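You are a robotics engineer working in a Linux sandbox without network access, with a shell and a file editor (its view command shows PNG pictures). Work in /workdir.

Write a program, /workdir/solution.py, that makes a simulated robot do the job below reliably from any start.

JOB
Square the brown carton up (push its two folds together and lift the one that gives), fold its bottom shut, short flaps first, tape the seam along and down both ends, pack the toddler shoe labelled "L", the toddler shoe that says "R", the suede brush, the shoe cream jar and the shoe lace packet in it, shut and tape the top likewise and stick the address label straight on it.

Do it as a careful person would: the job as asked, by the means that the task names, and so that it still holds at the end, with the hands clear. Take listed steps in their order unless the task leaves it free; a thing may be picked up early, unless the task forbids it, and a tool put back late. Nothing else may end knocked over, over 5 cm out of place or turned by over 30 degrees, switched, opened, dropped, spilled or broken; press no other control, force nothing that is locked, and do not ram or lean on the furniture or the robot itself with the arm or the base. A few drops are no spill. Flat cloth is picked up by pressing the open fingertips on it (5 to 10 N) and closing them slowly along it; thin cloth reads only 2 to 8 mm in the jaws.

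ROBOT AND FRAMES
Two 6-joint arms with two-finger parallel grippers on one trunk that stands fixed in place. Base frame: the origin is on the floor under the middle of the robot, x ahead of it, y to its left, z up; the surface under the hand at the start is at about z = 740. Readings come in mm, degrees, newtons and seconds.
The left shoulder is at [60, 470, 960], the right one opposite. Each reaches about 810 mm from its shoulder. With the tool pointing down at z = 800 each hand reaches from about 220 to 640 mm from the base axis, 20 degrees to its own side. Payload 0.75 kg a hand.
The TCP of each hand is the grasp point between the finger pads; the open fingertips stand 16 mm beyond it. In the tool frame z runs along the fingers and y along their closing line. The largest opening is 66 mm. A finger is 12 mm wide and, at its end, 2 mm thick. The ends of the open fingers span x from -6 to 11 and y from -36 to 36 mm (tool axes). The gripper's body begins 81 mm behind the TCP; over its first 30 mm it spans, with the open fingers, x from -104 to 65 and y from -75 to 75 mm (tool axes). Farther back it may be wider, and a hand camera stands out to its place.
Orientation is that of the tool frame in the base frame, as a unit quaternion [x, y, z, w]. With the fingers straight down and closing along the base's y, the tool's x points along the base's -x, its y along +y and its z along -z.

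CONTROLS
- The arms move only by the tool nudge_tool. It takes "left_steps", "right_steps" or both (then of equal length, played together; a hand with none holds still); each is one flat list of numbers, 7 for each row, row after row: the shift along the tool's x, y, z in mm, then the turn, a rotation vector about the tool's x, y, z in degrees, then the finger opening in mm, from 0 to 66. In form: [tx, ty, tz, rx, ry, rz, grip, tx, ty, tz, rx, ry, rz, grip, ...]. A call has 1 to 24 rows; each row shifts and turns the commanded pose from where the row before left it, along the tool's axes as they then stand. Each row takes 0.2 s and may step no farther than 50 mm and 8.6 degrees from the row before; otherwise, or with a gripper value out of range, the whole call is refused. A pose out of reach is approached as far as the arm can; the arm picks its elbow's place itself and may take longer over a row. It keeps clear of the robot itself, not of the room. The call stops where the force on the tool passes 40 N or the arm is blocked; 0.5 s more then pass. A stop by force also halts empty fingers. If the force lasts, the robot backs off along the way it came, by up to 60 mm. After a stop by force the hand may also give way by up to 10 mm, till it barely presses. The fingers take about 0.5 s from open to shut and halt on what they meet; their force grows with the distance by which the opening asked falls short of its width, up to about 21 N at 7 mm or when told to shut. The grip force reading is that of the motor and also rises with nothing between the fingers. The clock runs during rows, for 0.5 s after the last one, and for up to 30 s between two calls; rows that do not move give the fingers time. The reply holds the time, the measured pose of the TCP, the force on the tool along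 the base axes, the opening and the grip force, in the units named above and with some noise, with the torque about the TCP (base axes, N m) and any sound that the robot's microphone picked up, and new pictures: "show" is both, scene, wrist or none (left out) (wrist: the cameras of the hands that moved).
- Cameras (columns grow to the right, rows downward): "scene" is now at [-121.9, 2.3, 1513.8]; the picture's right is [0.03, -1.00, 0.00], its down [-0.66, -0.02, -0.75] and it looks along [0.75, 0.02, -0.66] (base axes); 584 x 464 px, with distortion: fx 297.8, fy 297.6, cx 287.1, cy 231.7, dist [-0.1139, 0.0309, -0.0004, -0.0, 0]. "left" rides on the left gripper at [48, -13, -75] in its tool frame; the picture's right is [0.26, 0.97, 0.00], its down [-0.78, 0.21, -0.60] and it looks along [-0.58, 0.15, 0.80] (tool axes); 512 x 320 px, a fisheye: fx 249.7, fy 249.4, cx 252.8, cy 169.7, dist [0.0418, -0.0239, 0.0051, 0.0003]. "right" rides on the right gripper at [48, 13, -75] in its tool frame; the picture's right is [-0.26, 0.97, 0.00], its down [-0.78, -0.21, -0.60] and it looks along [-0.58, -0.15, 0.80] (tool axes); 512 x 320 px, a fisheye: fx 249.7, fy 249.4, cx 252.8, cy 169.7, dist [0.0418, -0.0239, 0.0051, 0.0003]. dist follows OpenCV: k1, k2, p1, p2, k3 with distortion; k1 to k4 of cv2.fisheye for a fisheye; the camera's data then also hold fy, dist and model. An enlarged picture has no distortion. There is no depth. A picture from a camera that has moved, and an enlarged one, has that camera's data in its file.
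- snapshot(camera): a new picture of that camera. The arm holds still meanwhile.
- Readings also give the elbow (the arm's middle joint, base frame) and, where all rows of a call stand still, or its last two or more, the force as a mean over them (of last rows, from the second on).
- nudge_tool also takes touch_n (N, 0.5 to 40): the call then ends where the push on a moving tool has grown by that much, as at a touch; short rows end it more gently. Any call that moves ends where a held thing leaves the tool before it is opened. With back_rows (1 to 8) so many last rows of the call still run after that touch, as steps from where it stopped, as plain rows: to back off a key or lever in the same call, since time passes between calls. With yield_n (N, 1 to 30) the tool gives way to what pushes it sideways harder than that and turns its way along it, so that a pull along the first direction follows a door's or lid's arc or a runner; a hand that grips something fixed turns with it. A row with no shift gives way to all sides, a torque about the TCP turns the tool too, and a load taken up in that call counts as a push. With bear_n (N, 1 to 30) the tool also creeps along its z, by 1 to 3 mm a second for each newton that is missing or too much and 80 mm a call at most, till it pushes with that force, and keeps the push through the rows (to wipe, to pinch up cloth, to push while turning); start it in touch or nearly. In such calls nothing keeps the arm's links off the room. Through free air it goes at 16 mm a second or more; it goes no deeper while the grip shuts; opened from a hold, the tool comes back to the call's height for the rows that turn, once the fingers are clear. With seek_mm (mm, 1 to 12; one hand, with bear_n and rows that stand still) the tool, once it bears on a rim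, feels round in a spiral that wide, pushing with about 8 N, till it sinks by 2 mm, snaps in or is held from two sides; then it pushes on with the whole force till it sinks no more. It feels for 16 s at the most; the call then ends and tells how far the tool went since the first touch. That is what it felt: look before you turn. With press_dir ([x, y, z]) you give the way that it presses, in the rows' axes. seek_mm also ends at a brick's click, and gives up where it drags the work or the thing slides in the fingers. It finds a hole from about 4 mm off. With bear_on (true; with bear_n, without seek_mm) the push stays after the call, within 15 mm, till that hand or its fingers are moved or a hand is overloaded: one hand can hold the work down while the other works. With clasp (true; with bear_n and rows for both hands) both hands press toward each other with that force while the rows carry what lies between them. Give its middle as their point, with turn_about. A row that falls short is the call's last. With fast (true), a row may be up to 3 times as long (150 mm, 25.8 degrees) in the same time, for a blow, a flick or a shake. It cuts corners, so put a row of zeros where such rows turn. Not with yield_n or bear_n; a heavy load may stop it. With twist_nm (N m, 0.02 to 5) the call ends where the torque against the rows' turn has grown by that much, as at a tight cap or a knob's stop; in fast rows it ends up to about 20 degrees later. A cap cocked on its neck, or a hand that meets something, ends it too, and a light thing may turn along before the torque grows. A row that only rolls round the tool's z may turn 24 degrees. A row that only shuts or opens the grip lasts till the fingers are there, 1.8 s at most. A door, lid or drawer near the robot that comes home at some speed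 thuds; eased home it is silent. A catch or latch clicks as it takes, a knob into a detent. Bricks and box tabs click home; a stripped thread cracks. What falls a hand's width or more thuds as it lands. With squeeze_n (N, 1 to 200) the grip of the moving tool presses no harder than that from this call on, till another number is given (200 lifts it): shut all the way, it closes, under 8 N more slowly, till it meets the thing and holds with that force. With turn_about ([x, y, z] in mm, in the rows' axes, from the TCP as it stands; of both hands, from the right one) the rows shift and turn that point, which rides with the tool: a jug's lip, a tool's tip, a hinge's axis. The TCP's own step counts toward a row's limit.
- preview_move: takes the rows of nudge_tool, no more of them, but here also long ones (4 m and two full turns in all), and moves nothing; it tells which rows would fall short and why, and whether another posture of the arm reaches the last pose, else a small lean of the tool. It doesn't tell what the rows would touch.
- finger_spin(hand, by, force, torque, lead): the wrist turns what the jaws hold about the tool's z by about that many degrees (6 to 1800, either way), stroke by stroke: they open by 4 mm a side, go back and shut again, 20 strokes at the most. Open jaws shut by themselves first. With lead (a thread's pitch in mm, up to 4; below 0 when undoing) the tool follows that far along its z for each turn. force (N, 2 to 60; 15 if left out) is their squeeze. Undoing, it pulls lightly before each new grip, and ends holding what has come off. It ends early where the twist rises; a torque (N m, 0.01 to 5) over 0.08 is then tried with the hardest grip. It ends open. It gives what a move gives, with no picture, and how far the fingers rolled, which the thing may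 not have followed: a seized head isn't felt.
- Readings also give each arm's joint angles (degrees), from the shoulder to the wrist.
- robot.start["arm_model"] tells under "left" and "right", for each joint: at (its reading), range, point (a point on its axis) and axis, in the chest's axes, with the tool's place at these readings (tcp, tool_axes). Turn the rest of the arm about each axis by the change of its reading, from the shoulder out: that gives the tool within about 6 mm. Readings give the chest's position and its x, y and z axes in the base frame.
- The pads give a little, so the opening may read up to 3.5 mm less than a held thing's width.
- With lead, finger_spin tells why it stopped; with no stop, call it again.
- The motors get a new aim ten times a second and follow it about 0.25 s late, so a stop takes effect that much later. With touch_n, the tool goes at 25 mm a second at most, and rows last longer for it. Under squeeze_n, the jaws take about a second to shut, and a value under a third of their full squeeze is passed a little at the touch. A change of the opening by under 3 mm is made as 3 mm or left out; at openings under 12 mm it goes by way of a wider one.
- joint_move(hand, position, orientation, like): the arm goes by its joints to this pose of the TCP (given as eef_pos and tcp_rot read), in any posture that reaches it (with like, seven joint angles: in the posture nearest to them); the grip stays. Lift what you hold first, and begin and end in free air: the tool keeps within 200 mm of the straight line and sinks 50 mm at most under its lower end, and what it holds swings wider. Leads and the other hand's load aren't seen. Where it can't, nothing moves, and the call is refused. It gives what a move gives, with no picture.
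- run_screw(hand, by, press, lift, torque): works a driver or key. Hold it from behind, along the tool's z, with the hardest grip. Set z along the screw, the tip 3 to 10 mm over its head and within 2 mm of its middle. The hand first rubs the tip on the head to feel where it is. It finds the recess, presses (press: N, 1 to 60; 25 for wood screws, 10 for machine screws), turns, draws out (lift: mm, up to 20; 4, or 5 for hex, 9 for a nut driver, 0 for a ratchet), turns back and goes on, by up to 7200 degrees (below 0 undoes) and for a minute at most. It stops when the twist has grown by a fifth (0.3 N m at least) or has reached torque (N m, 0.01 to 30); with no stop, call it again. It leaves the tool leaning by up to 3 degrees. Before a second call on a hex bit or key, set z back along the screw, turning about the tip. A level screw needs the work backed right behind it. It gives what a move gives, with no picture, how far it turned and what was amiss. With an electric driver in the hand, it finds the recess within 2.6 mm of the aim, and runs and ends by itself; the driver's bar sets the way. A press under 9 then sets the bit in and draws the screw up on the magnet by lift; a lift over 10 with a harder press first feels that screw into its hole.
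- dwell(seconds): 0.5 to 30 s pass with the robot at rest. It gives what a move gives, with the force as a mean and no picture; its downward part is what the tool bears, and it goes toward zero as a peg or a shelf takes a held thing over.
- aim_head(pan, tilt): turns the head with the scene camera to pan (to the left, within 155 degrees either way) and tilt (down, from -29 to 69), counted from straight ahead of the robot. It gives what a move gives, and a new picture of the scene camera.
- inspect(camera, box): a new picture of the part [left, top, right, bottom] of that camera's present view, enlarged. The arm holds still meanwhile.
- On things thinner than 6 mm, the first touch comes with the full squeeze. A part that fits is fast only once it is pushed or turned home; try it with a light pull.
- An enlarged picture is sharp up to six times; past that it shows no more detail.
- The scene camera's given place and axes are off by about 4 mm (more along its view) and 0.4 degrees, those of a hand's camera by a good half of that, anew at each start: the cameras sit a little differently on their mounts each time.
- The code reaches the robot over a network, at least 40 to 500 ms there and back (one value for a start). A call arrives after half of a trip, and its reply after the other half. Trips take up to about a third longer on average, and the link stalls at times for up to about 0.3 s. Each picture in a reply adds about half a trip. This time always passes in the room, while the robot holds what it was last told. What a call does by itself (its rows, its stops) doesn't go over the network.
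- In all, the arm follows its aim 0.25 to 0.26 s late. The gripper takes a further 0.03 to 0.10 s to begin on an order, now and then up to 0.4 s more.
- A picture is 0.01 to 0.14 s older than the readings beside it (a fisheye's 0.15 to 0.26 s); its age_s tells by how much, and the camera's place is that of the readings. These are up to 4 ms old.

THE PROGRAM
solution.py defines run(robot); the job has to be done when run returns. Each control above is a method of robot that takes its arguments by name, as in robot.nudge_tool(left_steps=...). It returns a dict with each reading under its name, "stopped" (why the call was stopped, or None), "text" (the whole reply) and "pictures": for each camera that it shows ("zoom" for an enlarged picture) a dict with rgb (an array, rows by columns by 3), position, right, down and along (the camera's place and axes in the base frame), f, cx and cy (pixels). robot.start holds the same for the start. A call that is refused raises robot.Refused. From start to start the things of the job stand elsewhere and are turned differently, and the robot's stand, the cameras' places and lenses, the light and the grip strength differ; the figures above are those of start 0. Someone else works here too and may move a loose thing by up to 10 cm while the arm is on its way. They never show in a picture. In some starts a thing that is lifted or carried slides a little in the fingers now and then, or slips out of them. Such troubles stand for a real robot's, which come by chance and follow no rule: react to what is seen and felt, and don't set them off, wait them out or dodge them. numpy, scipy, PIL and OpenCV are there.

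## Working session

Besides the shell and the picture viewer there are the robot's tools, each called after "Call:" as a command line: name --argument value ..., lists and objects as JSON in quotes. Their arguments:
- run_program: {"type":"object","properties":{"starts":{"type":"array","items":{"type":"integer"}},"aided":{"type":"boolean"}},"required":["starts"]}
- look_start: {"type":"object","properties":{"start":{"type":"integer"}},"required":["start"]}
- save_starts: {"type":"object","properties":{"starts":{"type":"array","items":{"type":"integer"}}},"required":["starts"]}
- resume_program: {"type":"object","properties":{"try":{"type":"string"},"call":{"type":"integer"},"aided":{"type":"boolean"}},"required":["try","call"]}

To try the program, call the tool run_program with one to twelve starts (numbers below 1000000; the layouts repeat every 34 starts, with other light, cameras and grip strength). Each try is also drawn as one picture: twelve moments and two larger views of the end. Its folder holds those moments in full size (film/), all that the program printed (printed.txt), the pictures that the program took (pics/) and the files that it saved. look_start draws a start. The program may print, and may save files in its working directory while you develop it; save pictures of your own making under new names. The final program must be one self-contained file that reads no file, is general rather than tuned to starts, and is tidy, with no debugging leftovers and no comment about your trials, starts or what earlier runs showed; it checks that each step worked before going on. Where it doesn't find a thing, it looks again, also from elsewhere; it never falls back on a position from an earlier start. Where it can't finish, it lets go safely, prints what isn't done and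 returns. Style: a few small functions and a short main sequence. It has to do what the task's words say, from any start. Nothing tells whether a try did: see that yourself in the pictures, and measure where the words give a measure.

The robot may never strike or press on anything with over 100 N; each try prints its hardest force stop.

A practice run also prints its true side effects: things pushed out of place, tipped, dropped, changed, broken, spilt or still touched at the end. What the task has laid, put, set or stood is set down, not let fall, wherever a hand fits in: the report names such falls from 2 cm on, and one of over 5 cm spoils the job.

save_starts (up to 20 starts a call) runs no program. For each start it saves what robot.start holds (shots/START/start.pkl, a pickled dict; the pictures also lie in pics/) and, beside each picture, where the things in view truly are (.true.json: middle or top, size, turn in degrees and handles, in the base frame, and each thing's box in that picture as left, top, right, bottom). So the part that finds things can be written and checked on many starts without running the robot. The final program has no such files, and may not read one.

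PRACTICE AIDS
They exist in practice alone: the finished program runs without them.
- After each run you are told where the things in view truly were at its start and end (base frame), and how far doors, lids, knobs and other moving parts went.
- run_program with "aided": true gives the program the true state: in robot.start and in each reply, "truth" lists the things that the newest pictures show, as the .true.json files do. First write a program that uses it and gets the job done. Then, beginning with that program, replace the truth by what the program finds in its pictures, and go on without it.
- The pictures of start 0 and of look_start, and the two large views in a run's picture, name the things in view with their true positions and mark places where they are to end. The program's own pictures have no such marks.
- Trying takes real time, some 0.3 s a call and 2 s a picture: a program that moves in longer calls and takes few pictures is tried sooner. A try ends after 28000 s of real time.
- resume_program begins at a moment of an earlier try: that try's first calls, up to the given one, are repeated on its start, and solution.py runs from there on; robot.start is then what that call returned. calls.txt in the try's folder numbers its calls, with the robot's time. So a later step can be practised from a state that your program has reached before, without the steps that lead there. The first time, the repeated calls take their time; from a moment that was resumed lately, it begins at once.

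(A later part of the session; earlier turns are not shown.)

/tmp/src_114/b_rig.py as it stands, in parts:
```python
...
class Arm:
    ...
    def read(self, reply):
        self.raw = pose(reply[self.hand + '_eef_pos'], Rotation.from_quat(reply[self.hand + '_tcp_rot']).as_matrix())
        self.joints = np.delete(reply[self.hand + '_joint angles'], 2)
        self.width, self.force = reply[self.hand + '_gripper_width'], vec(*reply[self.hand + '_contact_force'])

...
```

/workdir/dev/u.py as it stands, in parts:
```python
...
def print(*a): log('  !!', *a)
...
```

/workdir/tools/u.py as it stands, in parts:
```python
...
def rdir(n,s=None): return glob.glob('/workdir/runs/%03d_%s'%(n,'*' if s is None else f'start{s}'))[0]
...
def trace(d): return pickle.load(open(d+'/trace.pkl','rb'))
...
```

```bash
cd /workdir && d=runs/114_start1039; grep -n -B12 -A3 'REFUSED' $d/log.txt | head -60 | cut -c1-260; cat dev/hook.py; cat dev/u.py
```

```text
62-   f ['upend', 'confirm'] a 0.65 (381 -24 63) moved 9 err [-1.7 -1.5  0.2] [90 90 90 90] sh 2.5
63-   f ['upend', 'confirm'] a 0.78 (383 -24 63) moved 8 err [-1.1 -4.  -0. ] [0 0 0 0] sh 2.8
64-     T flip Kb=90 Kt=1 Kw=92 Lw=88 Rw=88 [345, -101, 792] y153 t90 inside[385, -24, 748] y153 tNone
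65-== flip call 221 t 466.8 real 722 cpu 40
66-   f ['pack_one', 'look_at_carton'] a 0.79 (383 -24 63) moved 0 err [-1.2 -3.8 -0. ] [0 0 0 0] sh 2.6
67-   n ['take_stock'] other shoe (367 302 -6) moved 0 err [ 2.  -2.9 -3.2]
68-   n ['take_stock'] shoe (351 191 -8) moved 1 err [1.7 0.  2.1]
69-   n ['take_stock'] brush (629 209 108) moved 0 err [2.2 1.5 1.1]
70-   n ['take_stock'] jar (626 337 5) moved 0 err [ 0.7 -1.8 -0. ]
71-   n ['take_stock'] packet (547 273 86) moved 0 err [ 0.9  0.9 -0.8]
72-   > pick shoe (351 191 172) 0
73-   n ['look_closely'] shoe (349 190 -8) moved 2 err [-0.3 -1.6  1.8]
74:   REFUSED joint_move it found no way there; nothing moved
75:   REFUSED joint_move it found no way there; nothing moved
76:   REFUSED joint_move it found no way there; nothing moved
77:   REFUSED joint_move it found no way there; nothing moved
78-  !! Trouble while trying to pack the first thing: joint_move was refused: it found no way there; nothing moved
79:   REFUSED joint_move it found no way there; nothing moved
80-   f ['_run_code', 'look_at_carton'] a 0.78 (383 -24 63) moved 0 err [-1.3 -3.9 -0. ] [0 0 0 0] sh 2.7
81:   REFUSED joint_move it found no way there; nothing moved
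82-  !! Trouble while trying to pack the first thing: joint_move was refused: it found no way there; nothing moved
83:   REFUSED joint_move it found no way there; nothing moved
84-   f ['_run_code', 'look_at_carton'] a 0.78 (383 -24 63) moved 0 err [-1.3 -3.9 -0. ] [0 0 0 0] sh 2.7
85:   REFUSED joint_move it found no way there; nothing moved
86-  !! Trouble while trying to pack the first thing: joint_move was refused: it found no way there; nothing moved
87:   REFUSED joint_move it found no way there; nothing moved
88-   f ['_run_code', 'look_at_carton'] a 0.78 (383 -24 63) moved 0 err [-1.3 -3.9 -0. ] [0 0 0 0] sh 2.7
89:   REFUSED joint_move it found no way there; nothing moved
90-  !! Trouble while trying to pack the first thing: joint_move was refused: it found no way there; nothing moved
91:   REFUSED joint_move it found no way there; nothing moved
92-   f ['_run_code', 'look_at_carton'] a 0.78 (383 -24 63) moved 0 err [-1.2 -3.9 -0. ] [0 0 0 0] sh 2.7
93:   REFUSED joint_move it found no way there; nothing moved
94-  !! Trouble while trying to pack the first thing: joint_move was refused: it found no way there; nothing moved
95:   REFUSED joint_move it found no way there; nothing moved
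96-GAVE UP pack1
97:   REFUSED joint_move it found no way there; nothing moved
98-== end call 248 t 514.2 real 796 cpu 49


# ================================================================ DEV HOOK
import pickle, time, traceback, sys
np.set_printoptions(precision=1, suppress=True, linewidth=220)
T0 = time.time()
SHOW = False


def log(*a):
    with open('log.txt', 'a') as f:
        f.write(' '.join(map(str, a)) + '\n')


class Spy:
    def __init__(s, robot, calls):
        s.robot, s.start, s.Refused, s.calls, s.trace, s.last, s.seen = robot, robot.start, robot.Refused, calls, [], robot.start, robot.start.get('truth', [])

    def __getattr__(s, name):
        def f(**kw):
            if SHOW and name == 'nudge_tool' and 'show' not in kw: kw['show'] = 'scene'
            try:
                r = getattr(s.robot, name)(**kw)
            except s.Refused as e:
                log('   REFUSED', name, e); raise
            s.calls += 1; s.reply = r
            if 'left_eef_pos' in r: s.last = r
            if r.get('truth'): s.seen = r['truth']
            fr = [x.name for x in traceback.extract_stack()[:-1] if x.name not in ('call', '<module>', 'run', 'dev_run', '<lambda>')][-4:]
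            s.trace.append(dict(n=s.calls, name=name, at=fr, kw=kw if name == 'inspect' or name == 'snapshot' else None, aim={h: a.aim for h, a in G.arms.items()}, q={h: a.q for h, a in G.arms.items()},
                                r={k: v for k, v in r.items() if k not in ('pictures',)}, pics={c: {k: v for k, v in p.items() if k != 'rgb'} for c, p in (r.get('pictures') or {}).items()}))
            if r.get('stopped'): log(f'   #{s.calls} STOP', fr, r['stopped'][:150])
            return r
        return f


def truth(word, exact=False):
    return [t for t in G.robot.seen if (word == t['name'] if exact else word in t['name'])]


def say(hand, tag=''):
    a = G.arms[hand]; t = a.tcp
    log(f'  #{G.robot.calls} {tag} {hand[0]}', np.round(t[:3, 3]).astype(int), 'off', t[:3, 3] - a.aim[:3, 3], 'dq', a.joints - a.q, 'w', a.width, 'q', np.round(a.joints).astype(int))


def flaps_log(tag=''):
    def one(t):
        n = t['name'][13:].replace(' flap', '').replace('back', 'K').replace('front', 'F').replace('left', 'L').replace('right', 'R').replace(' bottom', 'b').replace(' top', 't').replace(' wall', 'w')
        return f"{n}={t['now']:.0f}" if 'now' in t else f"{n}{[int(x) for x in t.get('centre', t.get('top'))]} y{t['yaw']:.0f} t{t.get('tilt')}"
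    log('     T', tag, ' '.join(sorted(one(t) for t in truth('carton') if not (abs(t.get('now', 9)) < 1 and 'top' in t['name']))))


STATES = {}


def mark(name):
    G.call('dwell', seconds=0.5) if 'left_eef_pos' not in getattr(G.robot, 'reply', G.robot.start) else 0
    def plain(o):
        if type(o).__name__ in CLASSES: return ('__obj__', type(o).__name__, plain(o.__dict__))
        if isinstance(o, dict): return {k: plain(v) for k, v in o.items() if k not in ('robot', 'left', 'right') or isinstance(v, Arm) and 'blocks' not in o}
        if isinstance(o, list): return [plain(v) for v in o]
        if isinstance(o, np.ndarray) and o.size > 20000: return ('__zeros__', o.shape)
        return o
    STATES[name] = (G.robot.calls, pickle.dumps(plain(G.__dict__)))
    pickle.dump(STATES, open('states.pkl', 'wb'))
    log('==', name, 'call', G.robot.calls, 't', G.robot.last['time_s'], 'real %d cpu %d' % (time.time() - T0, time.process_time()))


CLASSES = ('Arm', 'View', 'Carton', 'Flat')


def revive(o):
    if isinstance(o, tuple) and o and isinstance(o[0], str) and o[0] == '__obj__':
        x = object.__new__(globals()[o[1]]); x.__dict__.update(revive(o[2])); return x
    if isinstance(o, tuple) and o and isinstance(o[0], str) and o[0] == '__zeros__': return np.zeros(o[1], np.uint8)
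    return {k: revive(v) for k, v in o.items()} if isinstance(o, dict) else o


real_run = globals().get('run')


def run(robot):
    global G
    G = Rig(Spy(robot, STATE[0] if STATE else 0))
    if STATE:
        G.__dict__.update(revive(pickle.loads(STATE[1]))); G.left, G.right = G.arms.values()
    try:
        dev_main(G)
    except Exception as e:
        log('FAIL', repr(e), [(f.name, f.lineno) for f in traceback.extract_tb(e.__traceback__)][1:])
    finally:
        try: mark('end')
        finally: pickle.dump(G.robot.trace, open('trace.pkl', 'wb'))
# ---- the real job, with marks and errors against the truth
NAMES = {'shoe': 'toddler shoe', 'brush': 'suede brush', 'jar': 'shoe cream jar', 'packet': 'shoe lace packet', 'gun': 'red tape gun', 'label': 'address label'}
def fp(t): return '(%d %d %d)' % (t[0, 3], t[1, 3], round(yaw_of(t)))
def rig_state(g): return (g.head_mount, {h: (a.zero, a.shift, a.mount, a.joints, a.width) for h, a in g.arms.items()})
def caller(n=1): return [f.name for f in traceback.extract_stack()[:-1] if not f.name.startswith(('dev_', '<', 'run')) and f.name != 'attempt'][-n - 2:]
def dev_tagger(f):
    def dev_f(self, *a):
        v = f(self, *a); e = self.robot.trace[-1]
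        e.update(tag=caller(0)[-1], rig=rig_state(self), carton=self.carton and (type(self.carton).__name__, dict(self.carton.__dict__)), places=dict(self.places), step=STEP[0], tcp={h: a.tcp for h, a in self.arms.items()})
        return v
    return dev_f
Rig.zoom, Rig.snap = dev_tagger(Rig.zoom), dev_tagger(Rig.snap)
STEP = ['']
def fresh(): return G.robot.reply.get('truth') or []
def dev_find(f):
    def dev_g(self, view, reach):
        was = self.place; self = f(self, view, reach); T = {t['name'][13:]: t for t in fresh() if t['name'].startswith('brown carton')}; err = ''
        if '' in T:
            t = T['']; P = spot(*t['centre'][:2], yaw_of(self.place) + wrap(t['yaw'] + 90 - yaw_of(self.place), 180))
            P = P @ move_by(86.7) if type(self) is Carton and self.attitude[2, 2] > .5 else P
            d = inv(P @ move_by(y=85 * sin(getattr(self, 'shear', 0)))) @ self.place; err = np.r_[d[:2, 3], yaw_of(d)]
        odd = self.agreement < (.6 if type(self) is Carton else .5) or len(err) and max(abs(err) / (6, 6, 2)) > 1 or gap(was, self.place) > 12
        log('  !f' if odd else '   f', caller(0)[-2:], 'a %.2f' % self.agreement, fp(self.place), 'moved %d' % gap(was, self.place), 'err', err, *((self.upper.astype(int), 'sh %.1f' % self.shear) if type(self) is Carton else ()))
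        return self
    return dev_g
Carton.find, Flat.find = dev_find(Carton.find), dev_find(Flat.find)
def dev_note(f):
    def dev_g(rig, name, place=None):
        was = rig.places.get(name); f(rig, name, place); k = kind_of(name)
        ts = [spot(*t['centre'][:2], t['yaw'] + 90 * (k == 'label')) for t in fresh() if t['name'] == NAMES[k]]
        if place is not None:
            d = inv(min(ts, key=lambda t: gap(t, place))) @ place if ts else None
            err = '' if d is None else np.r_[d[:2, 3], wrap(yaw_of(d), 180) * (k != 'jar')]
            odd = len(err) and max(abs(err) / (7, 7, 6)) > 1 or was is not None and gap(was, place) > 15
            log('  !n' if odd else '   n', caller(0)[-1:], name, fp(place), 'moved %d' % gap(was, place) if was is not None else 'new', 'err', err)
    return dev_g
note = dev_note(note)
def dev_logged(f):
    def dev_g(rig, *a):
        log('   >', f.__name__, *[fp(x) if isinstance(x, np.ndarray) else x for x in a if not isinstance(x, list)]); return f(rig, *a)
    return dev_g
draw_in, slide_flat, shift_gun, pick, carry = map(dev_logged, (draw_in, slide_flat, shift_gun, pick, carry))
def dev_roll(rig, work, keys, *a, f=roll, **k):
    rig.heard = ''; f(rig, work, keys, *a, **k); HEARD.append(rig.heard.replace('rip', 'r').replace('snap', 'S').replace(', ', '') + ('(%.0f)' % rig.right.width) * (rig.right.width > 22.9))
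def dev_hold(rig, f=check_hold):
    gun = f(rig); d = on_gun() @ inv(rig.hold); HEARD.append('[%d %d %d %d]' % (*(at(d, (-45, -15, 0)) + (45, 15, 0))[::2], *rotvec(d[:3, :3])[1:])); return gun
def dev_let(rig, f=let_gun_go): f(rig); log('   ~', ' | '.join(HEARD)); HEARD.clear()
def dev_tape(*a, f=tape_contrasts): t = f(*a); log('   ~ tints', *np.nan_to_num(100 * t, nan=-1).round().astype(int)); return t
HEARD = []
roll, check_hold, let_gun_go, tape_contrasts = dev_roll, dev_hold, dev_let, dev_tape
def print(*a): log('  !!', *a)
MARKS = 'survey room square near far stand shorts1 long1 shut1 tape1 flip pack1 pack2 pack3 pack4 pack5 shorts2 long2 shut2 tape2 fetch stick label home'.split()
def dev_main(g):
    for n in range(MARKS.index(FROM) + 1 if FROM else 0, MARKS.index(UNTIL) + 1):
        STEP[0] = MARKS[n]
        if not attempt(g, *(JOB + [('gun home', gun_back_home)])[n]): log('GAVE UP', MARKS[n]); break
        if MARKS[n] in ('square', 'far', 'stand', 'tape1', 'flip', 'tape2'): flaps_log(MARKS[n])
        if MARKS[n] == 'pack5': log('   in box', [(t['name'][-5:], *at(inv(g.carton.frame), t['centre']).round().astype(int).tolist(), t['tilt']) for t in g.call('aim_head', pan=0, tilt=52).get('truth', []) if t['name'] in list(NAMES.values())[:4]])
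        mark(MARKS[n])
    if UNTIL == 'home' or MARKS[n] != UNTIL: g.holder = None; withdraw(g)
```

```bash
cd /workdir && cat src/a_kin.py; cat tools/u.py; cat tools/mk.py
```

```text
"""Squares a flat carton up, shuts and tapes its bottom, packs it, shuts and tapes its top and labels it.

Lengths are in mm and angles in degrees; a pose is a 4 x 4 matrix in the base frame.
"""
from contextlib import contextmanager, suppress
from copy import copy
from functools import cache
from itertools import dropwhile, product

import cv2
import numpy as np
from scipy.ndimage import map_coordinates
from scipy.spatial.transform import Rotation


class Trouble(Exception):
    """A step did not go as it should."""


def expect(holds, otherwise):
    if not holds:
        raise Trouble(otherwise)


@contextmanager
def or_else(undo):
    """Undoes a step that meets trouble, as far as that can be done."""
    try:
        yield
    except Trouble:
        for _ in range(3):
            with suppress(Trouble):
                undo()
                break
        raise


# ---------------------------------------------------------------- geometry

TABLE = 740.0
AHEAD, LEFT, UP = np.eye(3)


def vec(*a):
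    return np.array(a, float)


def size(v):
    return float(np.linalg.norm(v))


def sin(degrees):
    return np.sin(np.radians(degrees))


def cos(degrees):
    return np.cos(np.radians(degrees))


def wrap(degrees, period=360):
    return (degrees + period / 2) % period - period / 2


def bearing(v):
    return np.degrees(np.arctan2(v[1], v[0]))


def from_rotvec(v):
    return cv2.Rodrigues(np.radians(np.asarray(v, float)))[0]


def rotvec(m):
    return Rotation.from_matrix(m).as_rotvec(degrees=True)


def pose(p=(0, 0, 0), r=None):
    t = np.eye(4)
    t[:3, 3] = p
    if r is not None:
        t[:3, :3] = r
    return t


def move_by(x=0, y=0, z=0):
    return pose((x, y, z))


def turn(axis, degrees):
    return pose(r=from_rotvec(axis * degrees))


def spot(x, y, yaw, height=0):
    return pose((x, y, TABLE + height)) @ turn(UP, yaw)


def yaw_of(t):
    return bearing(t[:3, 0])


def inv(t):
    return pose(-t[:3, :3].T @ t[:3, 3], t[:3, :3].T)


def at(t, p):
    return np.asarray(p, float) @ t[:3, :3].T + t[:3, 3]


def shifted(t, d):
    return pose(t[:3, 3] + d, t[:3, :3])


def raised(t, d):
    return shifted(t, UP * d)


def back(t, d):
    return t @ move_by(z=-d)


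def gap(a, b):
    return size(a[:3, 3] - b[:3, 3])


def twist(a, b):
    return rotvec(a[:3, :3].T @ b[:3, :3])


def blend(a, b, s):
    return pose(a[:3, 3] + s * (b[:3, 3] - a[:3, 3]), a[:3, :3] @ from_rotvec(s * twist(a, b)))


def densely(poses, n=3):
    return [blend(a, b, s) for a, b in zip(poses, poses[1:]) for s in np.arange(n) / n] + [poses[-1]]


def point(tip, az, el, roll=0):
    """The TCP pose with the fingertips at tip, pointing to azimuth az and el below the level.

    At roll 0 the fingers close level and the hand camera is underneath."""
    return back(pose(tip) @ turn(UP, az) @ turn(LEFT, el + 90) @ turn(UP, roll), 16)


def box(frame, low, high):
    low, high = vec(*low), vec(*high)
    return frame @ pose((low + high) / 2), abs(high - low) / 2


def shell(low, high, step=28):
    """Points on the faces of a box."""
    grid = [np.linspace(a, b, 2 + int(abs(b - a) / step)) for a, b in zip(low, high)]
    points = np.array(list(product(*grid)))
    return points[((points == low) | (points == high)).any(1)]


def distance(points, boxes):
    """The least distance of any of the points from any of the boxes, below zero inside one."""
    frames, halves = map(np.array, zip(*boxes))
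    d = np.abs((points - frames[:, None, :3, 3]) @ frames[:, :3, :3]) - halves[:, None]
    return float((np.linalg.norm(np.maximum(d, 0), axis=2) + np.minimum(d.max(2), 0)).min())


# ---------------------------------------------------------------- the arms' build

SIDE = {'left': 1, 'right': -1}
UPPER, FORE, HAND, BEND = 305.9, 300.0, 200.0, 11.31
LIMITS = np.array([[-175, -104, 2, -175, -105, -175], [175, 70, 178, 175, 126, 175]], float)
GRIPPER = [((-22, -75, -108), (22, 75, -81)), ((20, -26, -100), (65, 26, -70)), ((-105, -23, -150), (-20, 23, -98)),
           ((-30, -32, -225), (30, 32, -108))]
GRIPPER_POINTS = np.vstack([shell(*part) for part in GRIPPER])
STAND = box(pose(), (-300, -620, 800), (195, 620, 833))
FIXTURES = [STAND, box(pose(), (-300, -2000, 600), (2000, 2000, TABLE)), box(pose(), (-280, -60, 800), (-90, 60, 1600))]


def finger_points(side, width):
    return np.vstack([np.linspace((6 * x, side * (width / 2 + 2 * y), 16), (22 * x, side * (width / 2 + 28 * y), -65), 6)
                      for x in (-1, 1) for y in (0, 1)])


@cache
def hand_points(width):
    return np.vstack([GRIPPER_POINTS, finger_points(1, width), finger_points(-1, width)])


def shoulder(side):
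    return vec(60, 470 * side, 960)


def arm_frames(side, q):
    """The frames after each joint, and the TCP last."""
    links = [pose(shoulder(side)), pose(), move_by(UPPER * sin(BEND), 0, UPPER * cos(BEND)), pose(), move_by(z=FORE), pose()]
    frames, t = [], pose()
    for link, axis, angle in zip(links, (-side * UP, LEFT, LEFT, -side * UP, LEFT, -side * UP), q):
        t = t @ link @ turn(axis, angle)
        frames.append(t)
    return frames + [t @ move_by(z=HAND)]


def torques(side, frames, where, force):
    """What a force at that place in the tool frame does to each joint, in N m."""
    hinges = [-side * f[:3, 2] if i in (0, 3, 5) else f[:3, 1] for i, f in enumerate(frames[:6])]
    return (hinges * np.cross([at(frames[6], where) - f[:3, 3] for f in frames[:6]], force)).sum(1) / 1000


def arm_boxes(side, q, width=66):
    f = arm_frames(side, q)
    fingers = [((-12, -width / 2 - 12, -25), (12, width / 2 + 12, 16)), ((-22, -width / 2 - 28, -81), (22, width / 2 + 28, -25))]
    return [box(f[0], (-110, -80, -130), (80, 80, 40)), box(f[1], (-30, -35, 0), (85, 35, 320)),
            box(f[2], (-35, -45, -30), (35, 45, FORE))] + [box(f[6], *part) for part in GRIPPER + fingers]


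def postures(side, t):
    """The joint angles (elbow up, wrist either way) that give the TCP pose t."""
    w = t[:3, 3] - HAND * t[:3, 2] - shoulder(side)
    d = size(w)
    if not 100 < d < UPPER + FORE - 0.5:
        return []
    q1 = -side * bearing(w)
    q2 = bearing((w[2], size(w[:2]))) - np.degrees(np.arccos((UPPER ** 2 + d * d - FORE ** 2) / (2 * UPPER * d))) - BEND
    q3 = BEND + np.degrees(np.arccos((d * d - UPPER ** 2 - FORE ** 2) / (2 * UPPER * FORE)))
    m = (turn(UP, -side * q1) @ turn(LEFT, q2 + q3)).T @ t
    q5 = np.degrees(np.arccos(np.clip(m[2, 2], -1, 1)))
    return [vec(q1, q2, q3, -side * bearing(s * m[:2, 2]), s * q5, -side * bearing((-s * m[2, 0], s * m[2, 1]))) for s in (1, -1)]


def nearest(qs, near):
    return min((near + wrap(q - near) for q in qs), key=lambda q: np.abs(q - near).sum())


def joint_room(q):
    return float(np.min(np.minimum(q - LIMITS[0], LIMITS[1] - q)))


def tracks(side, path):
    """For each wrist posture: the least room to a limit or a singular posture along the path, and its joint angles."""
    choices = [postures(side, t) for t in path]
    found = []
    for track in np.unwrap(choices, axis=0, period=360).transpose(1, 0, 2) if all(choices) else []:
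        jump = np.abs(np.diff(track, axis=0, prepend=track[:1])).max()
        found.append((min(joint_room(track), track[:, 2].min() - 35, np.abs(track[:, 4]).min() - 5, 90 - jump), track))
    return found


def room(side, path):
    return max((r for r, _ in tracks(side, path)), default=-99)
"""helpers for the src/ generation"""
import sys,json,pickle,glob,os,time
from PIL import Image
exec(compile(''.join(open(p).read() for p in sorted(glob.glob('/workdir/src/*.py'))),'src','exec'))
np.set_printoptions(precision=1,suppress=True,linewidth=200)
def load(path):
    path=path.replace('.png','').replace('.json','')
    d=json.load(open(path+'.json')); d['rgb']=np.array(Image.open(path+'.png').convert('RGB'))
    return View(d)
def save(a,n='a'): Image.fromarray(a).save(f'/workdir/v/{n}.png')
def rdir(n,s=None): return glob.glob('/workdir/runs/%03d_%s'%(n,'*' if s is None else f'start{s}'))[0]
def rdirs(n): return sorted(glob.glob('/workdir/runs/%03d_*'%n),key=lambda d:int(d.split('start')[1]))
def trace(d): return pickle.load(open(d+'/trace.pkl','rb'))
def shots(d):
    """(trace entry, camera, View) for each picture of a run"""
    fs=[f for f in sorted(glob.glob(d+'/pics/*.png'),key=lambda f:int(os.path.basename(f).split('_')[0])) if '/000_' not in f]
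    es=[(t,c) for t in trace(d) for c in t['pics']]
    return [(t,c,f) for (t,c),f in zip(es,fs[len(fs)-len(es):])]
def tile(I,c,scale=1):
    I=[cv2.resize(i,None,fx=scale,fy=scale,interpolation=cv2.INTER_AREA) for i in I]
    h=max(i.shape[0] for i in I); w=max(i.shape[1] for i in I)
    I=[np.pad(i,((0,h-i.shape[0]),(0,w-i.shape[1]),(0,0))) for i in I]; I+=[I[0]*0]*(-len(I)%c)
    return np.vstack([np.hstack(I[i:i+c]) for i in range(0,len(I),c)])
def text(im,s,k=.6): return cv2.putText(np.ascontiguousarray(im),str(s),(4,int(26*k)),0,k,(0,255,0),2 if k>.5 else 1)
def things(s):
    out={}
    for c in ('scene','left','right'):
        for t in json.load(open(f'/workdir/shots/{s}/pics/000_{c}.true.json'))['things']:
            n=t['name']
            if n=='toddler shoe' and n in out and out[n]['centre']!=t['centre']: n='toddler shoe2'
            out.setdefault(n,t)
    return out
"""mk.py exp.py [run[_start] mark]: build solution.py from src/ + dev/hook.py + experiment; mk.py final: src/ alone"""
import sys,pickle,glob,os
src=''.join(open(p).read() for p in sorted(glob.glob('/workdir/src/*.py')))
if sys.argv[1]!='final':
    st=None; name=None
    if len(sys.argv)>2:
        r=sys.argv[2].split('_'); d=glob.glob('/workdir/runs/%03d_%s'%(int(r[0]),'start'+r[1] if len(r)>1 else '*'))[0]
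        name=sys.argv[3]; st=pickle.load(open(d+'/states.pkl','rb'))[name]; print(os.path.basename(d),'call',st[0])
    src+=open('/workdir/dev/hook.py').read()+'\n'+''.join(open('/workdir/dev/'+p).read() for p in sys.argv[1].split(','))+'\nFROM = %r\nSTATE = %r\n'%(name,st)
compile(src,'s','exec')
open('/workdir/solution.py','w').write(src)
```

```bash
cd /workdir && cat > /tmp/q1.py <<'E'
exec(open('/workdir/tools/u.py').read())
d=rdir(114,1039); T=trace(d)
for e in T:
    if 228<=e['n']<=242:
        r=e['r']
        if 'left_eef_pos' in r: print(e['n'],e['name'],e['at'][-3:],np.round(r['left_eef_pos']),'qL',np.delete(r['left_joint angles'],2),'want',e['q']['left'],'R',np.round(r['right_eef_pos']), r['left_gripper_width'])
for e in T:
    if e['n'] in (236,237,238): print(e['r']['text'][:900]); print()
E
python3 /tmp/q1.py; sed -n 228,250p runs/114_start1039/calls.txt | cut -c1-400; grep -rl REFUSED runs/*/log.txt | tail -20
```

```text
228 nudge_tool ['dev_g', 'pick', 'move'] [375. 187. 829.] qL [  37.5   31.6   91.1   10.2   68.7 -149.8] want [  37.4   31.7   91.1   10.3   69.  -150. ] R [ 294. -492. 1083.] 65.9
229 nudge_tool ['dev_g', 'pick', 'move'] [375. 187. 772.] qL [  37.5   38.1   92.2   10.7   61.5 -151. ] want [  37.4   37.9   92.2   10.8   61.7 -151.1] R [ 294. -492. 1083.] 65.9
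230 nudge_tool ['pick', 'jaws', 'move'] [375. 187. 772.] qL [  37.5   38.1   92.2   10.9   61.3 -151.1] want [  37.4   37.9   92.2   10.8   61.7 -151.1] R [ 294. -492. 1083.] 53.3
231 nudge_tool ['attempt', 'pack_one', 'move'] [375. 186. 842.] qL [  37.4   30.5   90.1   10.3   71.  -149.8] want [  37.4   30.2   90.4   10.2   71.2 -149.7] R [ 294. -492. 1084.] 53.3
232 joint_move ['pack_one', 'go', 'swing'] [458. 157. 943.] qL [  34.7   18.7   90.2   11.5   51.1 -163. ] want [  34.7   18.7   90.5   11.6   51.  -163. ] R [ 294. -492. 1084.] 53.3
233 joint_move ['pack_one', 'go', 'swing'] [492. 271. 933.] qL [  33.2   16.6   96.6  -25.8   53.6 -124.5] want [  33.1   17.6   95.6  -25.9   53.8 -124.5] R [ 294. -493. 1084.] 53.3
234 nudge_tool ['or_else', 'put_back', 'move'] [582.  45. 966.] qL [  46.7   37.5   76.8  -91.3   26.4 -173.5] want [  33.3   13.2   90.5  -23.1   62.1 -129.5] R [ 294. -493. 1084.] 52.9
235 nudge_tool ['or_else', 'put_back', 'move'] [585.  41. 966.] qL [  46.2   37.9   76.3  -93.8   24.3 -173.4] want [  33.3   13.2   90.5  -23.1   62.1 -129.5] R [ 294. -493. 1084.] 52.9
236 joint_move ['put_back', 'go', 'swing'] [ 569.   38. 1082.] qL [  42.2   25.8   78.4  -86.8    6.4 -163.5] want [  42.1   25.6   78.4  -87.3    6.3 -163. ] R [ 294. -493. 1084.] 52.9
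237 nudge_tool ['or_else', 'put_back', 'move'] [ 541.   46. 1077.] qL [  41.6   20.9   88.  -175.     6.2  -79.3] want [  42.2   25.6   78.5  -86.8    6.4 -163.5] R [ 294. -493. 1084.] 52.9
238 nudge_tool ['or_else', 'put_back', 'move'] [ 538.   46. 1081.] qL [  41.7   20.3   88.5 -175.9    6.5  -79.1] want [  41.7   20.8   88.2 -173.8    6.2  -80.5] R [ 294. -493. 1084.] 52.9
239 joint_move ['park', 'go', 'swing'] [ 538.   46. 1082.] qL [  41.7   20.2   88.6 -175.9    6.5  -79.1] want [ 16.9  -4.7 101.9 -85.9  45.2 -41.4] R [ 295. -493. 1081.] 52.9
241 joint_move ['park', 'go', 'swing'] [ 538.   47. 1082.] qL [  41.7   20.1   88.7 -175.9    6.4  -79.1] want [ 16.9  -4.7 101.9 -85.9  45.2 -41.4] R [ 295. -493. 1080.] 52.9
time_s: 495.7
left_eef_pos: [569.1, 38.4, 1081.5]
left_tcp_rot: [-0.467, 0.637, -0.582, 0.191]
left_contact_force: [6.3, -7.3, -5.3]
left_wrist_torque: [0.05, -0.03, 0.22]
left_gripper_width: 52.9
left_gripper_force: 22.3
left_joint angles: [42.2, 25.8, 0.0, 78.4, -86.8, 6.4, -163.5]
left_elbow: [196.0, 345.9, 1204.1]
right_eef_pos: [293.6, -492.6, 1084.3]
right_tcp_rot: [-0.042, 0.994, -0.024, 0.1]
right_contact_force: [1.3, 0.8, 0.1]
right_wrist_torque: [-0.03, -0.06, 0.0]
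right_gripper_width: 0.0
right_gripper_force: 17.1
right_joint angles: [-4.3, -31.2, 0.0, 115.0, -1.4, 84.4, -9.2]
right_elbow: [-44.1, -462.1, 1248.0]
chest position: [0.0, -0.1, 959.9]
chest axes: [[1.0, 0.0, 0.0], [0.0, 1.0, 0.0], [0.0, 0.0, 1.0]]
head pan, tilt: [0.0, 52.0]

time_s: 497.6
left_eef_pos: [540.7, 45.5, 1077.3]
left_tcp_rot: [-0.417, 0.661, -0.597, 0.18]
left_contact_force: [10.1, -8.0, -1.1]
left_wrist_torque: [0.12, 0.25, 0.01]
left_gripper_width: 52.9
left_gripper_force: 21.5
left_joint angles: [41.6, 20.9, 0.0, 88.0, -175.0, 6.2, -79.3]
left_elbow: [182.0, 362.1, 1219.0]
left hand out of reach, approached as far as the arm can: row 2 (row 2: joint 4 at its end (1 is at the shoulder); short by 4.0 mm and 1.0 degrees)
right_eef_pos: [293.5, -492.6, 1084.3]
right_tcp_rot: [-0.042, 0.994, -0.024, 0.1]
right_contact_force: [1.6, -0.2, 0.4]
right_wrist_torque: [-0.02, -0.02, -0.03]
right_gripper_width: 0.0
right_gripper_force: 17.1
right_joint angles: [-4.3, -31.2, 0.0, 115.0, -1.4, 84.4, -9.2]
right_elbow: [-44.1, -462.1, 1248.0]
left joints allow a turn about the tool's z of: [90.0, -260.0]
chest position: [0.0, -0.1, 959.9]
chest axes: [[1.0, 0

time_s: 499.0
left_eef_pos: [538.4, 46.1, 1081.3]
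left_tcp_rot: [-0.411, 0.662, -0.599, 0.183]
left_contact_force: [7.2, -8.4, -2.3]
left_wrist_torque: [-0.25, -0.01, 0.08]
left_gripper_width: 52.9
left_gripper_force: 21.7
left_joint angles: [41.7, 20.3, 0.0, 88.5, -175.9, 6.5, -79.1]
left_elbow: [179.9, 364.0, 1220.9]
left hand out of reach, approached as far as the arm can: row 1 (row 1: joint 4 at its end (1 is at the shoulder); short by 20.0 mm and 6.0 degrees)
right_eef_pos: [293.5, -492.6, 1084.4]
right_tcp_rot: [-0.042, 0.994, -0.024, 0.1]
right_contact_force: [2.1, 0.3, 0.0]
right_wrist_torque: [-0.02, -0.02, 0.0]
right_gripper_width: 0.0
right_gripper_force: 17.2
right_joint angles: [-4.3, -31.2, 0.0, 115.0, -1.4, 84.4, -9.2]
right_elbow: [-44.0, -461.9, 1247.2]
left joints allow a turn about the tool's z of: [90.0, -260.0]
chest position: [0.0, -0.1, 959.9]
chest axes: [[1.0, 0

228 480.4 s nudge_tool
229 482.0 s nudge_tool
230 483.5 s nudge_tool
231 484.9 s nudge_tool
232 486.5 s joint_move
233 488.2 s joint_move
234 493.1 s nudge_tool
235 494.3 s nudge_tool
236 495.7 s joint_move
237 497.6 s nudge_tool
238 499.0 s nudge_tool
239 500.6 s joint_move
240 500.9 s inspect
241 503.9 s joint_move
242 504.1 s inspect
243 506.9 s joint_move
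244 507.1 s inspect
245 509.9 s joint_move
246 510.2 s inspect
247 512.9 s joint_move
248 514.2 s joint_move
runs/068_start6/log.txt
runs/101_start140/log.txt
runs/109_start146/log.txt
runs/114_start1039/log.txt
```

```bash
cd /workdir && for d in runs/068_start6 runs/101_start140 runs/109_start146; do grep -n -B2 -A1 -m1 REFUSED $d/log.txt | cut -c1-220; done; python3 tools/tv.py 114 1036 312 332 | cut -c1-200; grep -n -A12 'pack3' runs/114_start1036/log.txt | cut -c1-160; cat /tmp/sd.py
```

```text
14-  #66  l [364 291 908] off [-2.   0.5 -0.1] dq [ 0.2 -0.2  0.2 -0.1 -0.1 -0.2] w 0.0 q [ 24  -2 126  18  41 -51]
15-== square call 68 t 118.0 real 152 cpu 7
16:   REFUSED joint_move it found no way there; nothing moved
17-FAIL Trouble('joint_move was refused: it found no way there; nothing moved') [('dev_main', 1515), ('st_shorts', 1452), ('fold_lying', 884), ('go', 412), ('swing', 395), ('call', 343)]
172-  !n ['shift_gun'] gun (396 -356 7) moved 80 err 
173-   n ['look_closely'] gun (392 -352 8) moved 6 err 
174:   REFUSED joint_move it found no way there; nothing moved
175-  !! Trouble while trying to tape the top: joint_move was refused: it found no way there; nothing moved
23-   f ['true_up', 'look_at_carton'] a 0.90 (449 13 0) moved 6 err [ 1.6  0.6 -0.1] [ 0 42  0  0] sh 1.8
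24-   f ['true_up', 'look_at_carton'] a 0.89 (449 9 0) moved 3 err [ 1.4  0.5 -0.2] [ 0 42  0  0] sh -0.7
25:   REFUSED joint_move it found no way there; nothing moved
26-  !! Trouble while trying to start the other short flap: joint_move was refused: it found no way there; nothing moved
312 nudge dev_g/pick/jaws |l [640 309 762] off [1 0 -2] F [-1 0 4] q3 57 q5 53 |r [297 -490 1075] off [1 0 -1] F [0 0 0] q3 115 q5 84   
313 nudge attempt/pack_one |l [640 309 832] off [-1 -1 -4] F [-1 1 -6] q3 55 q5 62   
314 joint empt/pack_one/go/swing |l [605 183 894] off [2 -2 1] F [15 -9 -1] q3 54 q5 61   
315 joint empt/pack_one/go/swing |l [435 143 953] off [-1 0 -1] F [10 -10 0] q3 68 q5 85   
316 joint empt/pack_one/go/swing |l [406 46 1061] off [0 1 -3] F [-1 0 -5] q3 60 q5 76   
317 joint empt/pack_one/go/swing |l [368 11 978] off [0 -1 0] F [2 -3 3] q3 64 q5 73   
318 inspe carton_view/dev_f/zoom Kb=90 Kt=1 Lw=88 [344, -86, 792] y153 t90  
319 nudge empt/pack_one/set_down |l [352 49 873] off [-3 0 -2] F [-8 13 -1] q3 54 q5 93   
320 nudge ck_one/set_down/settle   
321 nudge empt/pack_one/set_down |l [353 49 798] off [7 -6 35] F [-12 10 31] q3 51 q5 91   
322 nudge ck_one/set_down/settle |l [353 49 798] off [6 -8 35] F [ 6 -13 4] q3 50 q5 91 |r [297 -490 1075] off [1 0 -1] F [0 0 -1] q3 115 q5 84   stopped in row 2 (left hand): the force on the tool pa
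323 joint or_else/put_back/swing |l [359 40 833] off [0 0 1] F [-4 7 -2] q3 50 q5 91   
324 joint or_else/put_back/swing |l [359 40 834] off [0 0 0] F [4 -8 0] q3 50 q5 91   
325 joint or_else/put_back/swing |l [359 40 834] off [0 0 0] F [3 -7 0] q3 50 q5 91   
326 nudge ttempt/withdraw/let_go |l [359 40 826] off [0 0 -1] F [2 -3 3] q3 51 q5 90   
327 nudge ttempt/withdraw/let_go |l [359 40 770] off [1 0 8] F [3 -7 4] q3 52 q5 84 |r [297 -490 1075] off [1 0 -1] F [-1 1 0] q3 115 q5 84   stopped in row 12 (left hand): the force on the tool chang
328 nudge withdraw/let_go/jaws |l [358 39 777] off [1 0 0] F [0 -2 -1] q3 52 q5 84   
329 nudge attempt/withdraw |l [354 24 849] off [3 -3 13] F [-1 3 -4] q3 42 q5 96   
330 nudge attempt/withdraw |l [354 24 899] off [1 -4 18] F [-2 5 -5] q3 35 q5 104   
331 joint withdraw/park/go/swing |l [297 490 1075] off [0 -1 3] F [7 0 6] q3 114 q5 84   
332 joint withdraw/park/go/swing   
100:== pack3 call 304 t 512.0 real 823 cpu 35
101-   f ['pack_one', 'look_at_carton'] a 0.87 (382 -7 63) moved 0 err [ 0.3 -2.4  0.3] [0 0 0 0] sh 2.4
102-   n ['take_stock'] jar (645 307 -3) moved 0 err [ 0.4  0.8 -0. ]
103-   n ['take_stock'] packet (528 395 85) moved 0 err [-1.  -1.4  0.7]
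104-   > pick jar (645 307 137) -15
105-   n ['look_closely'] jar (643 306 2) moved 2 err [ 2.  -0.7 -0. ]
106-   f ['pack_one', 'unmoved'] a 0.88 (382 -7 63) moved 0 err [ 0.3 -2.3  0.4] [0 0 0 0] sh 2.4
107-   #322 STOP ['pack_one', 'set_down', 'settle', 'move'] stopped in row 2 (left hand): the force on the tool passed its limit at 44 N (the readings are from 
108-  !! Trouble while trying to pack the fourth thing: stopped in row 2 (left hand): the force on the tool passed its limit at 44 N (the readings are from afte
109-   #327 STOP ['attempt', 'withdraw', 'let_go', 'move'] stopped in row 12 (left hand): the force on the tool changed by as much as was asked; the commanded p
110-   f ['_run_code', 'look_at_carton'] a 0.87 (382 -7 63) moved 0 err [ 0.3 -2.4  0.3] [0 0 0 0] sh 2.3
111-   f ['pack_one', 'look_at_carton'] a 0.87 (382 -7 63) moved 0 err [ 0.3 -2.4  0.3] [0 0 0 0] sh 2.3
112-   n ['take_stock'] packet (528 395 85) moved 0 err [-1.  -1.4  0.6]
exec(open('/workdir/tools/u.py').read())
for run in sys.argv[1:]:
  for d in rdirs(int(run)):
    T=trace(d); out=[]
    for i,e in enumerate(T):
        if e.get('carton') and e['carton'][0]=='Carton': c=e['carton'][1]; W=c['place']@c['attitude']; rg=e['rig']
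        if e['at'][-3:]==['set_down','jaws','move']:
            z,s,m,j,w=rg[1]['left']
            def tcp(r): q=np.delete(r['left_joint angles'],2); return shifted(arm_frames(1,q+z)[-1],s)@inv(arm_frames(1,q)[-1])@pose(r['left_eef_pos'],Rotation.from_quat(r['left_tcp_rot']).as_matrix())
            p=T[i-1]; a=at(inv(W),at(p['aim']['left'],(0,0,16))); t=at(inv(W),at(tcp(p['r']),(0,0,16))); t2=at(inv(W),at(tcp(e['r']),(0,0,16)))
            out.append('w%2.0f aim(%3.0f %3.0f %3.0f) off(%2.0f %2.0f %2.0f) F%3.0f>(%2.0f %2.0f %2.0f) F%3.0f%s'%(p['r']['left_gripper_width'],*a,*(t-a),size(vec(*p['r']['left_contact_force'])),*(t2-a),size(vec(*e['r']['left_contact_force'])),' '+str(e['r'].get('heard') or '')))
    print(os.path.basename(d)[9:],*out[2:],sep=' | ')
```

```bash
cd /workdir && cat src/f_track.py src/j_plan.py; cat tools/dry4.py
```

```text
# ---------------------------------------------------------------- keeping track of what is where

WANTED = {'left': ('shoe', 'other shoe', 'brush', 'jar', 'packet'), 'right': ('gun', 'label')}
AREAS = {'left': (250, 850, 0, 650), 'right': (280, 720, -650, -80)}
LOOKOUTS = (470, 470), (560, 250), (680, 420), (340, 300), (620, 100)
SURE = {'shoe': 0.25, 'brush': 0.38, 'packet': 0.25, 'jar': 0.3, 'gun': 0.13, 'label': 0.35}


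def kind_of(name):
    return name.split()[-1]


def note(rig, name, place=None):
    """Keeps where a thing lies; without a place, forgets it."""
    rig.places.pop(name, None), rig.blocks.pop(name, None)
    if place is not None:
        rig.places[name] = place
        rig.blocks[name] = (gun_boxes(raised(place, GUN_HIGH)) if name == 'gun' else
                            [box(place, (-57, -52, 0), (90, 52, 78))] if name == 'label' else [thing_box(kind_of(name), place)])


def sightings(rig, view, kind, window, strictness=1):
    """The poses of things of that kind on the table; what is in the carton or drawn on the leaflet does not count."""
    view.hide(corners(rig.carton.boxes()))
    view.hide(at(rig.leaflet, shell((10, -205, 10), (60, 205, 290), 999)))
    return [place for sure, place in find(view, kind, window) if sure > SURE[kind] * strictness]


def take_stock(rig, view, names, window):
    """Notes each thing seen under the name of the nearest one known."""
    for kind in dict.fromkeys(map(kind_of, names)):
        free = [name for name in names if kind_of(name) == kind]
        for place in sightings(rig, view, kind, window)[:len(free)]:
            name = min(free, key=lambda name: gap(rig.places[name], place) if name in rig.places else 40)
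            free.remove(name)
            note(rig, name, place)


def viewpoint(side, target, far):
    """A pose with room to spare from which the hand's camera sees the target."""
    views = (looking(side, target, far, 0, el, roll) for el in (70, 55, 40) for roll in (140, 90, 0))
    return max(views, key=lambda t: min(room(side, [t]), 12))


def look_round(rig, hand):
    """Looks for the things on that side with the scene camera, and for those still missing with the hand's camera."""
    side, window = SIDE[hand], AREAS[hand]
    names = [name for name in WANTED[hand] if name not in rig.packed]
    missing = lambda: [name for name in names if name not in rig.places]
    take_stock(rig, rig.zoom(vec(np.mean(window[:2]), np.mean(window[2:]), TABLE + 30), 300), names, window)
    for x, y in LOOKOUTS:
        if missing():
            with suppress(Trouble):
                rig.go(hand, [viewpoint(side, vec(x, y * side, TABLE), 340)])
                take_stock(rig, rig.snap(hand), names, window)
    expect(not missing(), f'not to be found: {", ".join(missing())}')


def look_closely(rig, hand, name):
    """The pose of a thing as the hand's camera sees it, which has to be about where it was."""
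    was = rig.places[name]
    x, y = was[:2, 3]
    seen = sightings(rig, rig.snap(hand), kind_of(name), (x - 120, x + 120, y - 120, y + 120), 0.65)
    place = min(seen, key=lambda t: gap(t, was), default=None)
    note(rig, name, place)
    expect(place is not None and gap(place, was) < 35, f'the {name} is not where it was')
    return place


def look_at(rig, hand, name):
    """Takes the hand's camera to a thing, after looking round for it if need be, and gives its pose."""
    if name not in rig.places:
        look_round(rig, hand)
    middle = at(rig.places[name], np.vstack(SHAPES[kind_of(name)]).mean(0))
    rig.go(hand, [viewpoint(SIDE[hand], middle, 250 if name == 'gun' else 200)], grip=66)
    return look_closely(rig, hand, name)


def note_carton(rig, carton):
    rig.carton, rig.blocks['carton'] = carton, carton.solid()
    return carton


def carton_view(rig, carton):
    """The scene camera's view of the carton without the other things, some of which are of its colour."""
    view = rig.zoom(carton.frame[:3, 3], 270)
    for name in rig.places:
        view.hide(corners(rig.blocks[name]))
    return view


def look_at_carton(rig, reach=120):
    carton = rig.carton.find(carton_view(rig, rig.carton), reach)
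    expect(carton.agreement > 0.4, 'the carton is not to be seen as it should be')
    return note_carton(rig, carton)


def unmoved(rig):
    """Checks, with the hands on their way, that the carton has stayed where it was."""
    now = rig.carton.find(carton_view(rig, rig.carton), 120)
    if now.agreement > 0.5 and gap(now.frame, rig.carton.frame) > 15:
        note_carton(rig, now)
        raise Trouble('the carton has been moved')


def confirm(rig, expected, otherwise, least=0.4):
    """Checks that the carton has gone from its last state to the expected one."""
    view = carton_view(rig, expected)
    before, expected = rig.carton.find(view, 60), expected.find(view, 60)
    done = expected.agreement > max(before.agreement - 0.04, least)
    if done or before.agreement > 0.4:
        note_carton(rig, expected if done else before)
    expect(done, otherwise)


def confirm_flaps(rig, upper, otherwise):
    expected = copy(rig.carton)
    expected.upper = upper
    confirm(rig, expected, otherwise)


# ---------------------------------------------------------------- where to work

USUAL = spot(375, -10, 62)


def clear_of_things(rig, points):
    return distance(points, sum(rig.blocks.values(), [STAND]))


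def ease(rig, hand, path, width=0, hold=pose(), cargo=(), least=0):
    """The least room that this way of the hand, or of the cargo it holds, has to joint limits (degrees) and to things (mm)."""
    points = np.vstack([at(hold, hand_points(width)), np.reshape(cargo, (-1, 3))])
    return min(room(SIDE[hand], [t @ hold for t in path]), clear_of_things(rig, np.vstack([at(t, points) for t in path])) - least)


def shutting_eases(rig, work):
    """The room for each of the tightest moves that shut and tape the carton where it stands."""
    yield clear_of_things(rig, corners(panels(work, flaps(), flaps(-8, -8, -8, -8)), 25)) - 10
    yield 2 * room(-1, [gun_at(work, *key) @ on_gun() for key in FAR_END + FAR_CORNER]) - 28
    for keys in (NEAR_CORNER + NEAR_END + CUT, [OVER_FAR_END] + FAR_END + FAR_CORNER + [(0, 0, 12)]):
        yield ease(rig, 'right', [gun_at(work, *key) for key in keys], 22, on_gun(), GUN_POINTS, -4)
    for hand, side in SIDE.items():
        yield ease(rig, hand, [on_short(work, side, a) for a in (30, 70, 124)])
        yield ease(rig, hand, [on_long_edge(work, side, a) for a in (0, 45, 90)])
    yield ease(rig, 'left', [wedge(work, 10, 60, 14), wedge(work, 0, -35)], 66)


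def packing_eases(rig, work):
    for name in set(WANTED['left']) - set(rig.packed):
        yield room(1, plan_lowering(work, kind_of(name), rig.packed, 0)) + 2


def turning_eases(rig, high, low):
    for hand, side in SIDE.items():
        way = [raised(clasp(turned(high, low, a), side, a, 25 * (a % 180 == 0)), -20 * (a == 180)) for a in range(0, 181, 20)]
        yield ease(rig, hand, way, 66 * (side > 0), least=-8 * (side > 0))


def upright_eases(rig, high, low):
    yield from turning_eases(rig, high, low)
    yield from shutting_eases(rig, low)
    yield from packing_eases(rig, low)


def lying_eases(rig, flat, work):
    """The room for each of the moves that square the flat carton and stand it up at the place."""
    yield clear_of_things(rig, corners([flat_box(flat), box(flat, (-137, -124, 0), (137, 124, 177))], 25)) - 5
    yield 2 * room(-1, [at_right_fold(flat, 90)]) - 28
    yield ease(rig, 'left', [at_left_fold(flat, a, 10) for a in (0, 64, 90)], least=-6)
    yield ease(rig, 'right', [at_right_fold(flat, a, 18 * (a == 0) - 5) for a in range(0, 89, 22)], 60, least=-2)
    for hand, side in SIDE.items():
        yield ease(rig, hand, lying_short(flat, side)[::3] + lying_short(flat, side)[-1:], least=-5)
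    yield ease(rig, 'left', [on_tube(flat)])
    yield ease(rig, 'left', before_flap(flat), 40)
    yield ease(rig, 'left', raising(flat, work), 0, PINCH, shell((-88, -123, -137), (88, 123, 0), 45))


def best_place(places, eases):
    """The place whose least ease, less its cost, is greatest; places are (cost, pose)."""
    best, top = None, -np.inf
    for cost, place in sorted(places, key=lambda p: p[0]):
        merit = 15 - cost
        for value in eases(place) if merit > top else ():
            merit = min(merit, value - cost)
            if merit <= top:
                break
        if merit > top:
            best, top = place, merit
    return best


def choose_work_place(rig, height, usual, eases):
    places = [(abs(x - usual[0]) / 15 + abs(y - usual[1]) / 30 + abs(yaw - yaw_of(USUAL)) / 3, spot(x, y, yaw, height))
              for x, y, yaw in product(range(345, 416, 10), range(-55, 126, 15), range(46, 71, 4))]
    with rig.without('carton'):
        return best_place(places, eases)


def choose_flat_place(rig, flat, work):
    """Where to square the carton: where it lies if there is room enough."""
    places = [(0, flat)] + [(9 + abs(x - 400) / 40 + abs(dy) / 30 + abs(yaw - yaw_of(flat)) / 10, spot(x, flat[1, 3] + dy, yaw))
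                            for x, dy, yaw in product(range(355, 491, 15), range(-60, 41, 10), range(-10, 21, 5))]
    with rig.without('carton'):
        return best_place(places, lambda place: lying_eases(rig, place, work))
"""dry4.py starts: kinematic dry run of src/ with ideal perception; reports reach, clearance and time"""
exec(open('/workdir/tools/dry2.py').read().split("if __name__")[0])
exec(open('/workdir/tools/w.py').read().split("def fake_rig")[0].split('\n',1)[1])
import traceback; LEAF=pickle.load(open("/workdir/v/leaflets.pkl","rb"))
SRC=''.join(open(p).read() for p in sorted(glob.glob('/workdir/src/*.py'))).replace('if apart() > flat_span','if 0 and flat_span')
for st in map(int,sys.argv[1:] or range(34)):
    ns={}; exec(compile(SRC,'sol','exec'),ns); t0=time.time()
    F,Gn,A,I=layout(st); fake=Fake(pickle.load(open(f'/workdir/shots/{st}/start.pkl','rb')),[])
    true={{'shoe2':'other shoe'}.get(k,k):p for k,p in I.items()}; true.update(gun=Gn,label=A); worst={}; rng=np.random.default_rng(int(os.environ.get('J',0))*100+st)
    for k in list(true)[:5]*('J' in os.environ):
        for _ in range(30):
            p=shifted(true[k],np.r_[rng.uniform(-70,70,2),0])@turn(UP,rng.uniform(-20,20))
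            if distance(corners([thing_box(k.split()[-1],p)],15),[thing_box(j.split()[-1],true[j]) for j in list(true)[:-2] if j!=k]+[box(F,(-150,-300,0),(150,130,50)),box(pose(),(0,-900,0),(250,900,900)),box(LEAF[st],(-10,-230,0),(140,230,300))])>10 and k in NAMES or k=='other shoe' and 0: true[k]=p; break
    L=[]; R=[]
    ns['WANTED']={h:[n for n in v if n in true] for h,v in ns['WANTED'].items()}
    ns['JOB']=[j for j in ns['JOB'] if 'fifth' not in j[0] or len(true)==7]
    def look_round(g,hand):
        R[:]=[g]
        for n in ns['WANTED'][hand]:
            if n not in g.packed: ns['note'](g,n,true[n])
    def look_closely(g,hand,n): ns['note'](g,n,true[n]); return true[n]
    def found(self,v,reach):
        self.agreement,self.shear=1,0
        if type(self).__name__=='Flat': self.place=true.get('flat',F)
        return self
    def rake(g,n,r=ns['draw_in']):
        m,o,h,e=ns['plan_drawing'](g,n); L.append('%s(%d %d) %s:%d'%(n,*true[n][:2,3],'pinch' if o>60 else 'rake',m))
        r(g,n)
        true[n]=shifted(true[n],(e-h)[:3,3]*(1,1,0)*(1 if o>60 else .8))
    def shift_gun(g,a,b,r=ns['shift_gun']): true['gun']=raised(b,-29); L.append('shift'); return r(g,a,b)
    def slide_flat(g,a,b,r=ns['slide_flat']): r(g,a,b); true['flat']=b; L.append('slide')
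    def plan_label(g,l,w,r=ns['plan_label'],bp=ns['best_place']):
        def spy(ps,es): b=bp(ps,es); L.append('label %s az%d %s'%(at(inv(w),b[0][:3,3])[:2],b[1],[int(e) for e in es(b)])); return b
        ns['best_place']=spy
        try: return r(g,l,w)
        finally: ns['best_place']=bp
    ns['plan_label']=plan_label
    def expect(h,o):
        if 'fingers' not in o and 'label' not in o and not h: raise ns['Trouble'](o)
    ns['Carton'].find=ns['Flat'].find=found
    ns.update(shift_gun=shift_gun,slide_flat=slide_flat,look_round=look_round,look_closely=look_closely,survey_flat=lambda g,f:F,find_placard=lambda v:LEAF[st],peek=lambda *a:0,
              expect=expect,draw_in=rake,print=lambda *a:'All' in a[0] or L.append('\n   '+' '.join(a)[-50:]+str([(f.name,f.lineno) for f in traceback.extract_tb(sys.exc_info()[2])][1:4])),find=lambda *a:[(1,pose())],tape_on=lambda g:1,check_hold=lambda g:0,label_over=lambda *a:1,label_straight=lambda *a:1,holds=lambda *a:1)
    def each():
        fr=[f.name for f in traceback.extract_stack() if f.filename=='sol']; where=[n for n in fr if n not in ('run','attempt','move','call','f','settle','jaws','roll','snap')][-1:]
        for h,side in SIDE.items():
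            q=np.delete(fake.r[h+'_joint angles'],2); w=fake.r[h+'_gripper_width']; P=at(fake.T[h],hand_points(float(round(w)))); o='left' if side<0 else 'right'
            m={'q3':q[2]-37,'lim':joint_room(q)-3,'stand':distance(P,[STAND])-3,'arm':distance(P,arm_boxes(-side,np.delete(fake.r[o+'_joint angles'],2),fake.r[o+'_gripper_width'])[2:])+(10 if 'fold_right_long' in where else -3)}
            if h=='left' and where[0] in('draw_in','pick'): m['carton']=distance(P,R[0].blocks['carton'])
            for k,v in m.items():
                key=(*where,h[0],k)
                if v<worst.get(key,0): worst[key]=v
    fake.each=each
    ns['run'](fake)
    print(st,*['%s:%d'%('/'.join(k),v) for k,v in worst.items()],'t%d cpu%d'%(fake.r['time_s'],time.time()-t0),*[l[:190] for l in dict.fromkeys(L)],flush=True)
```

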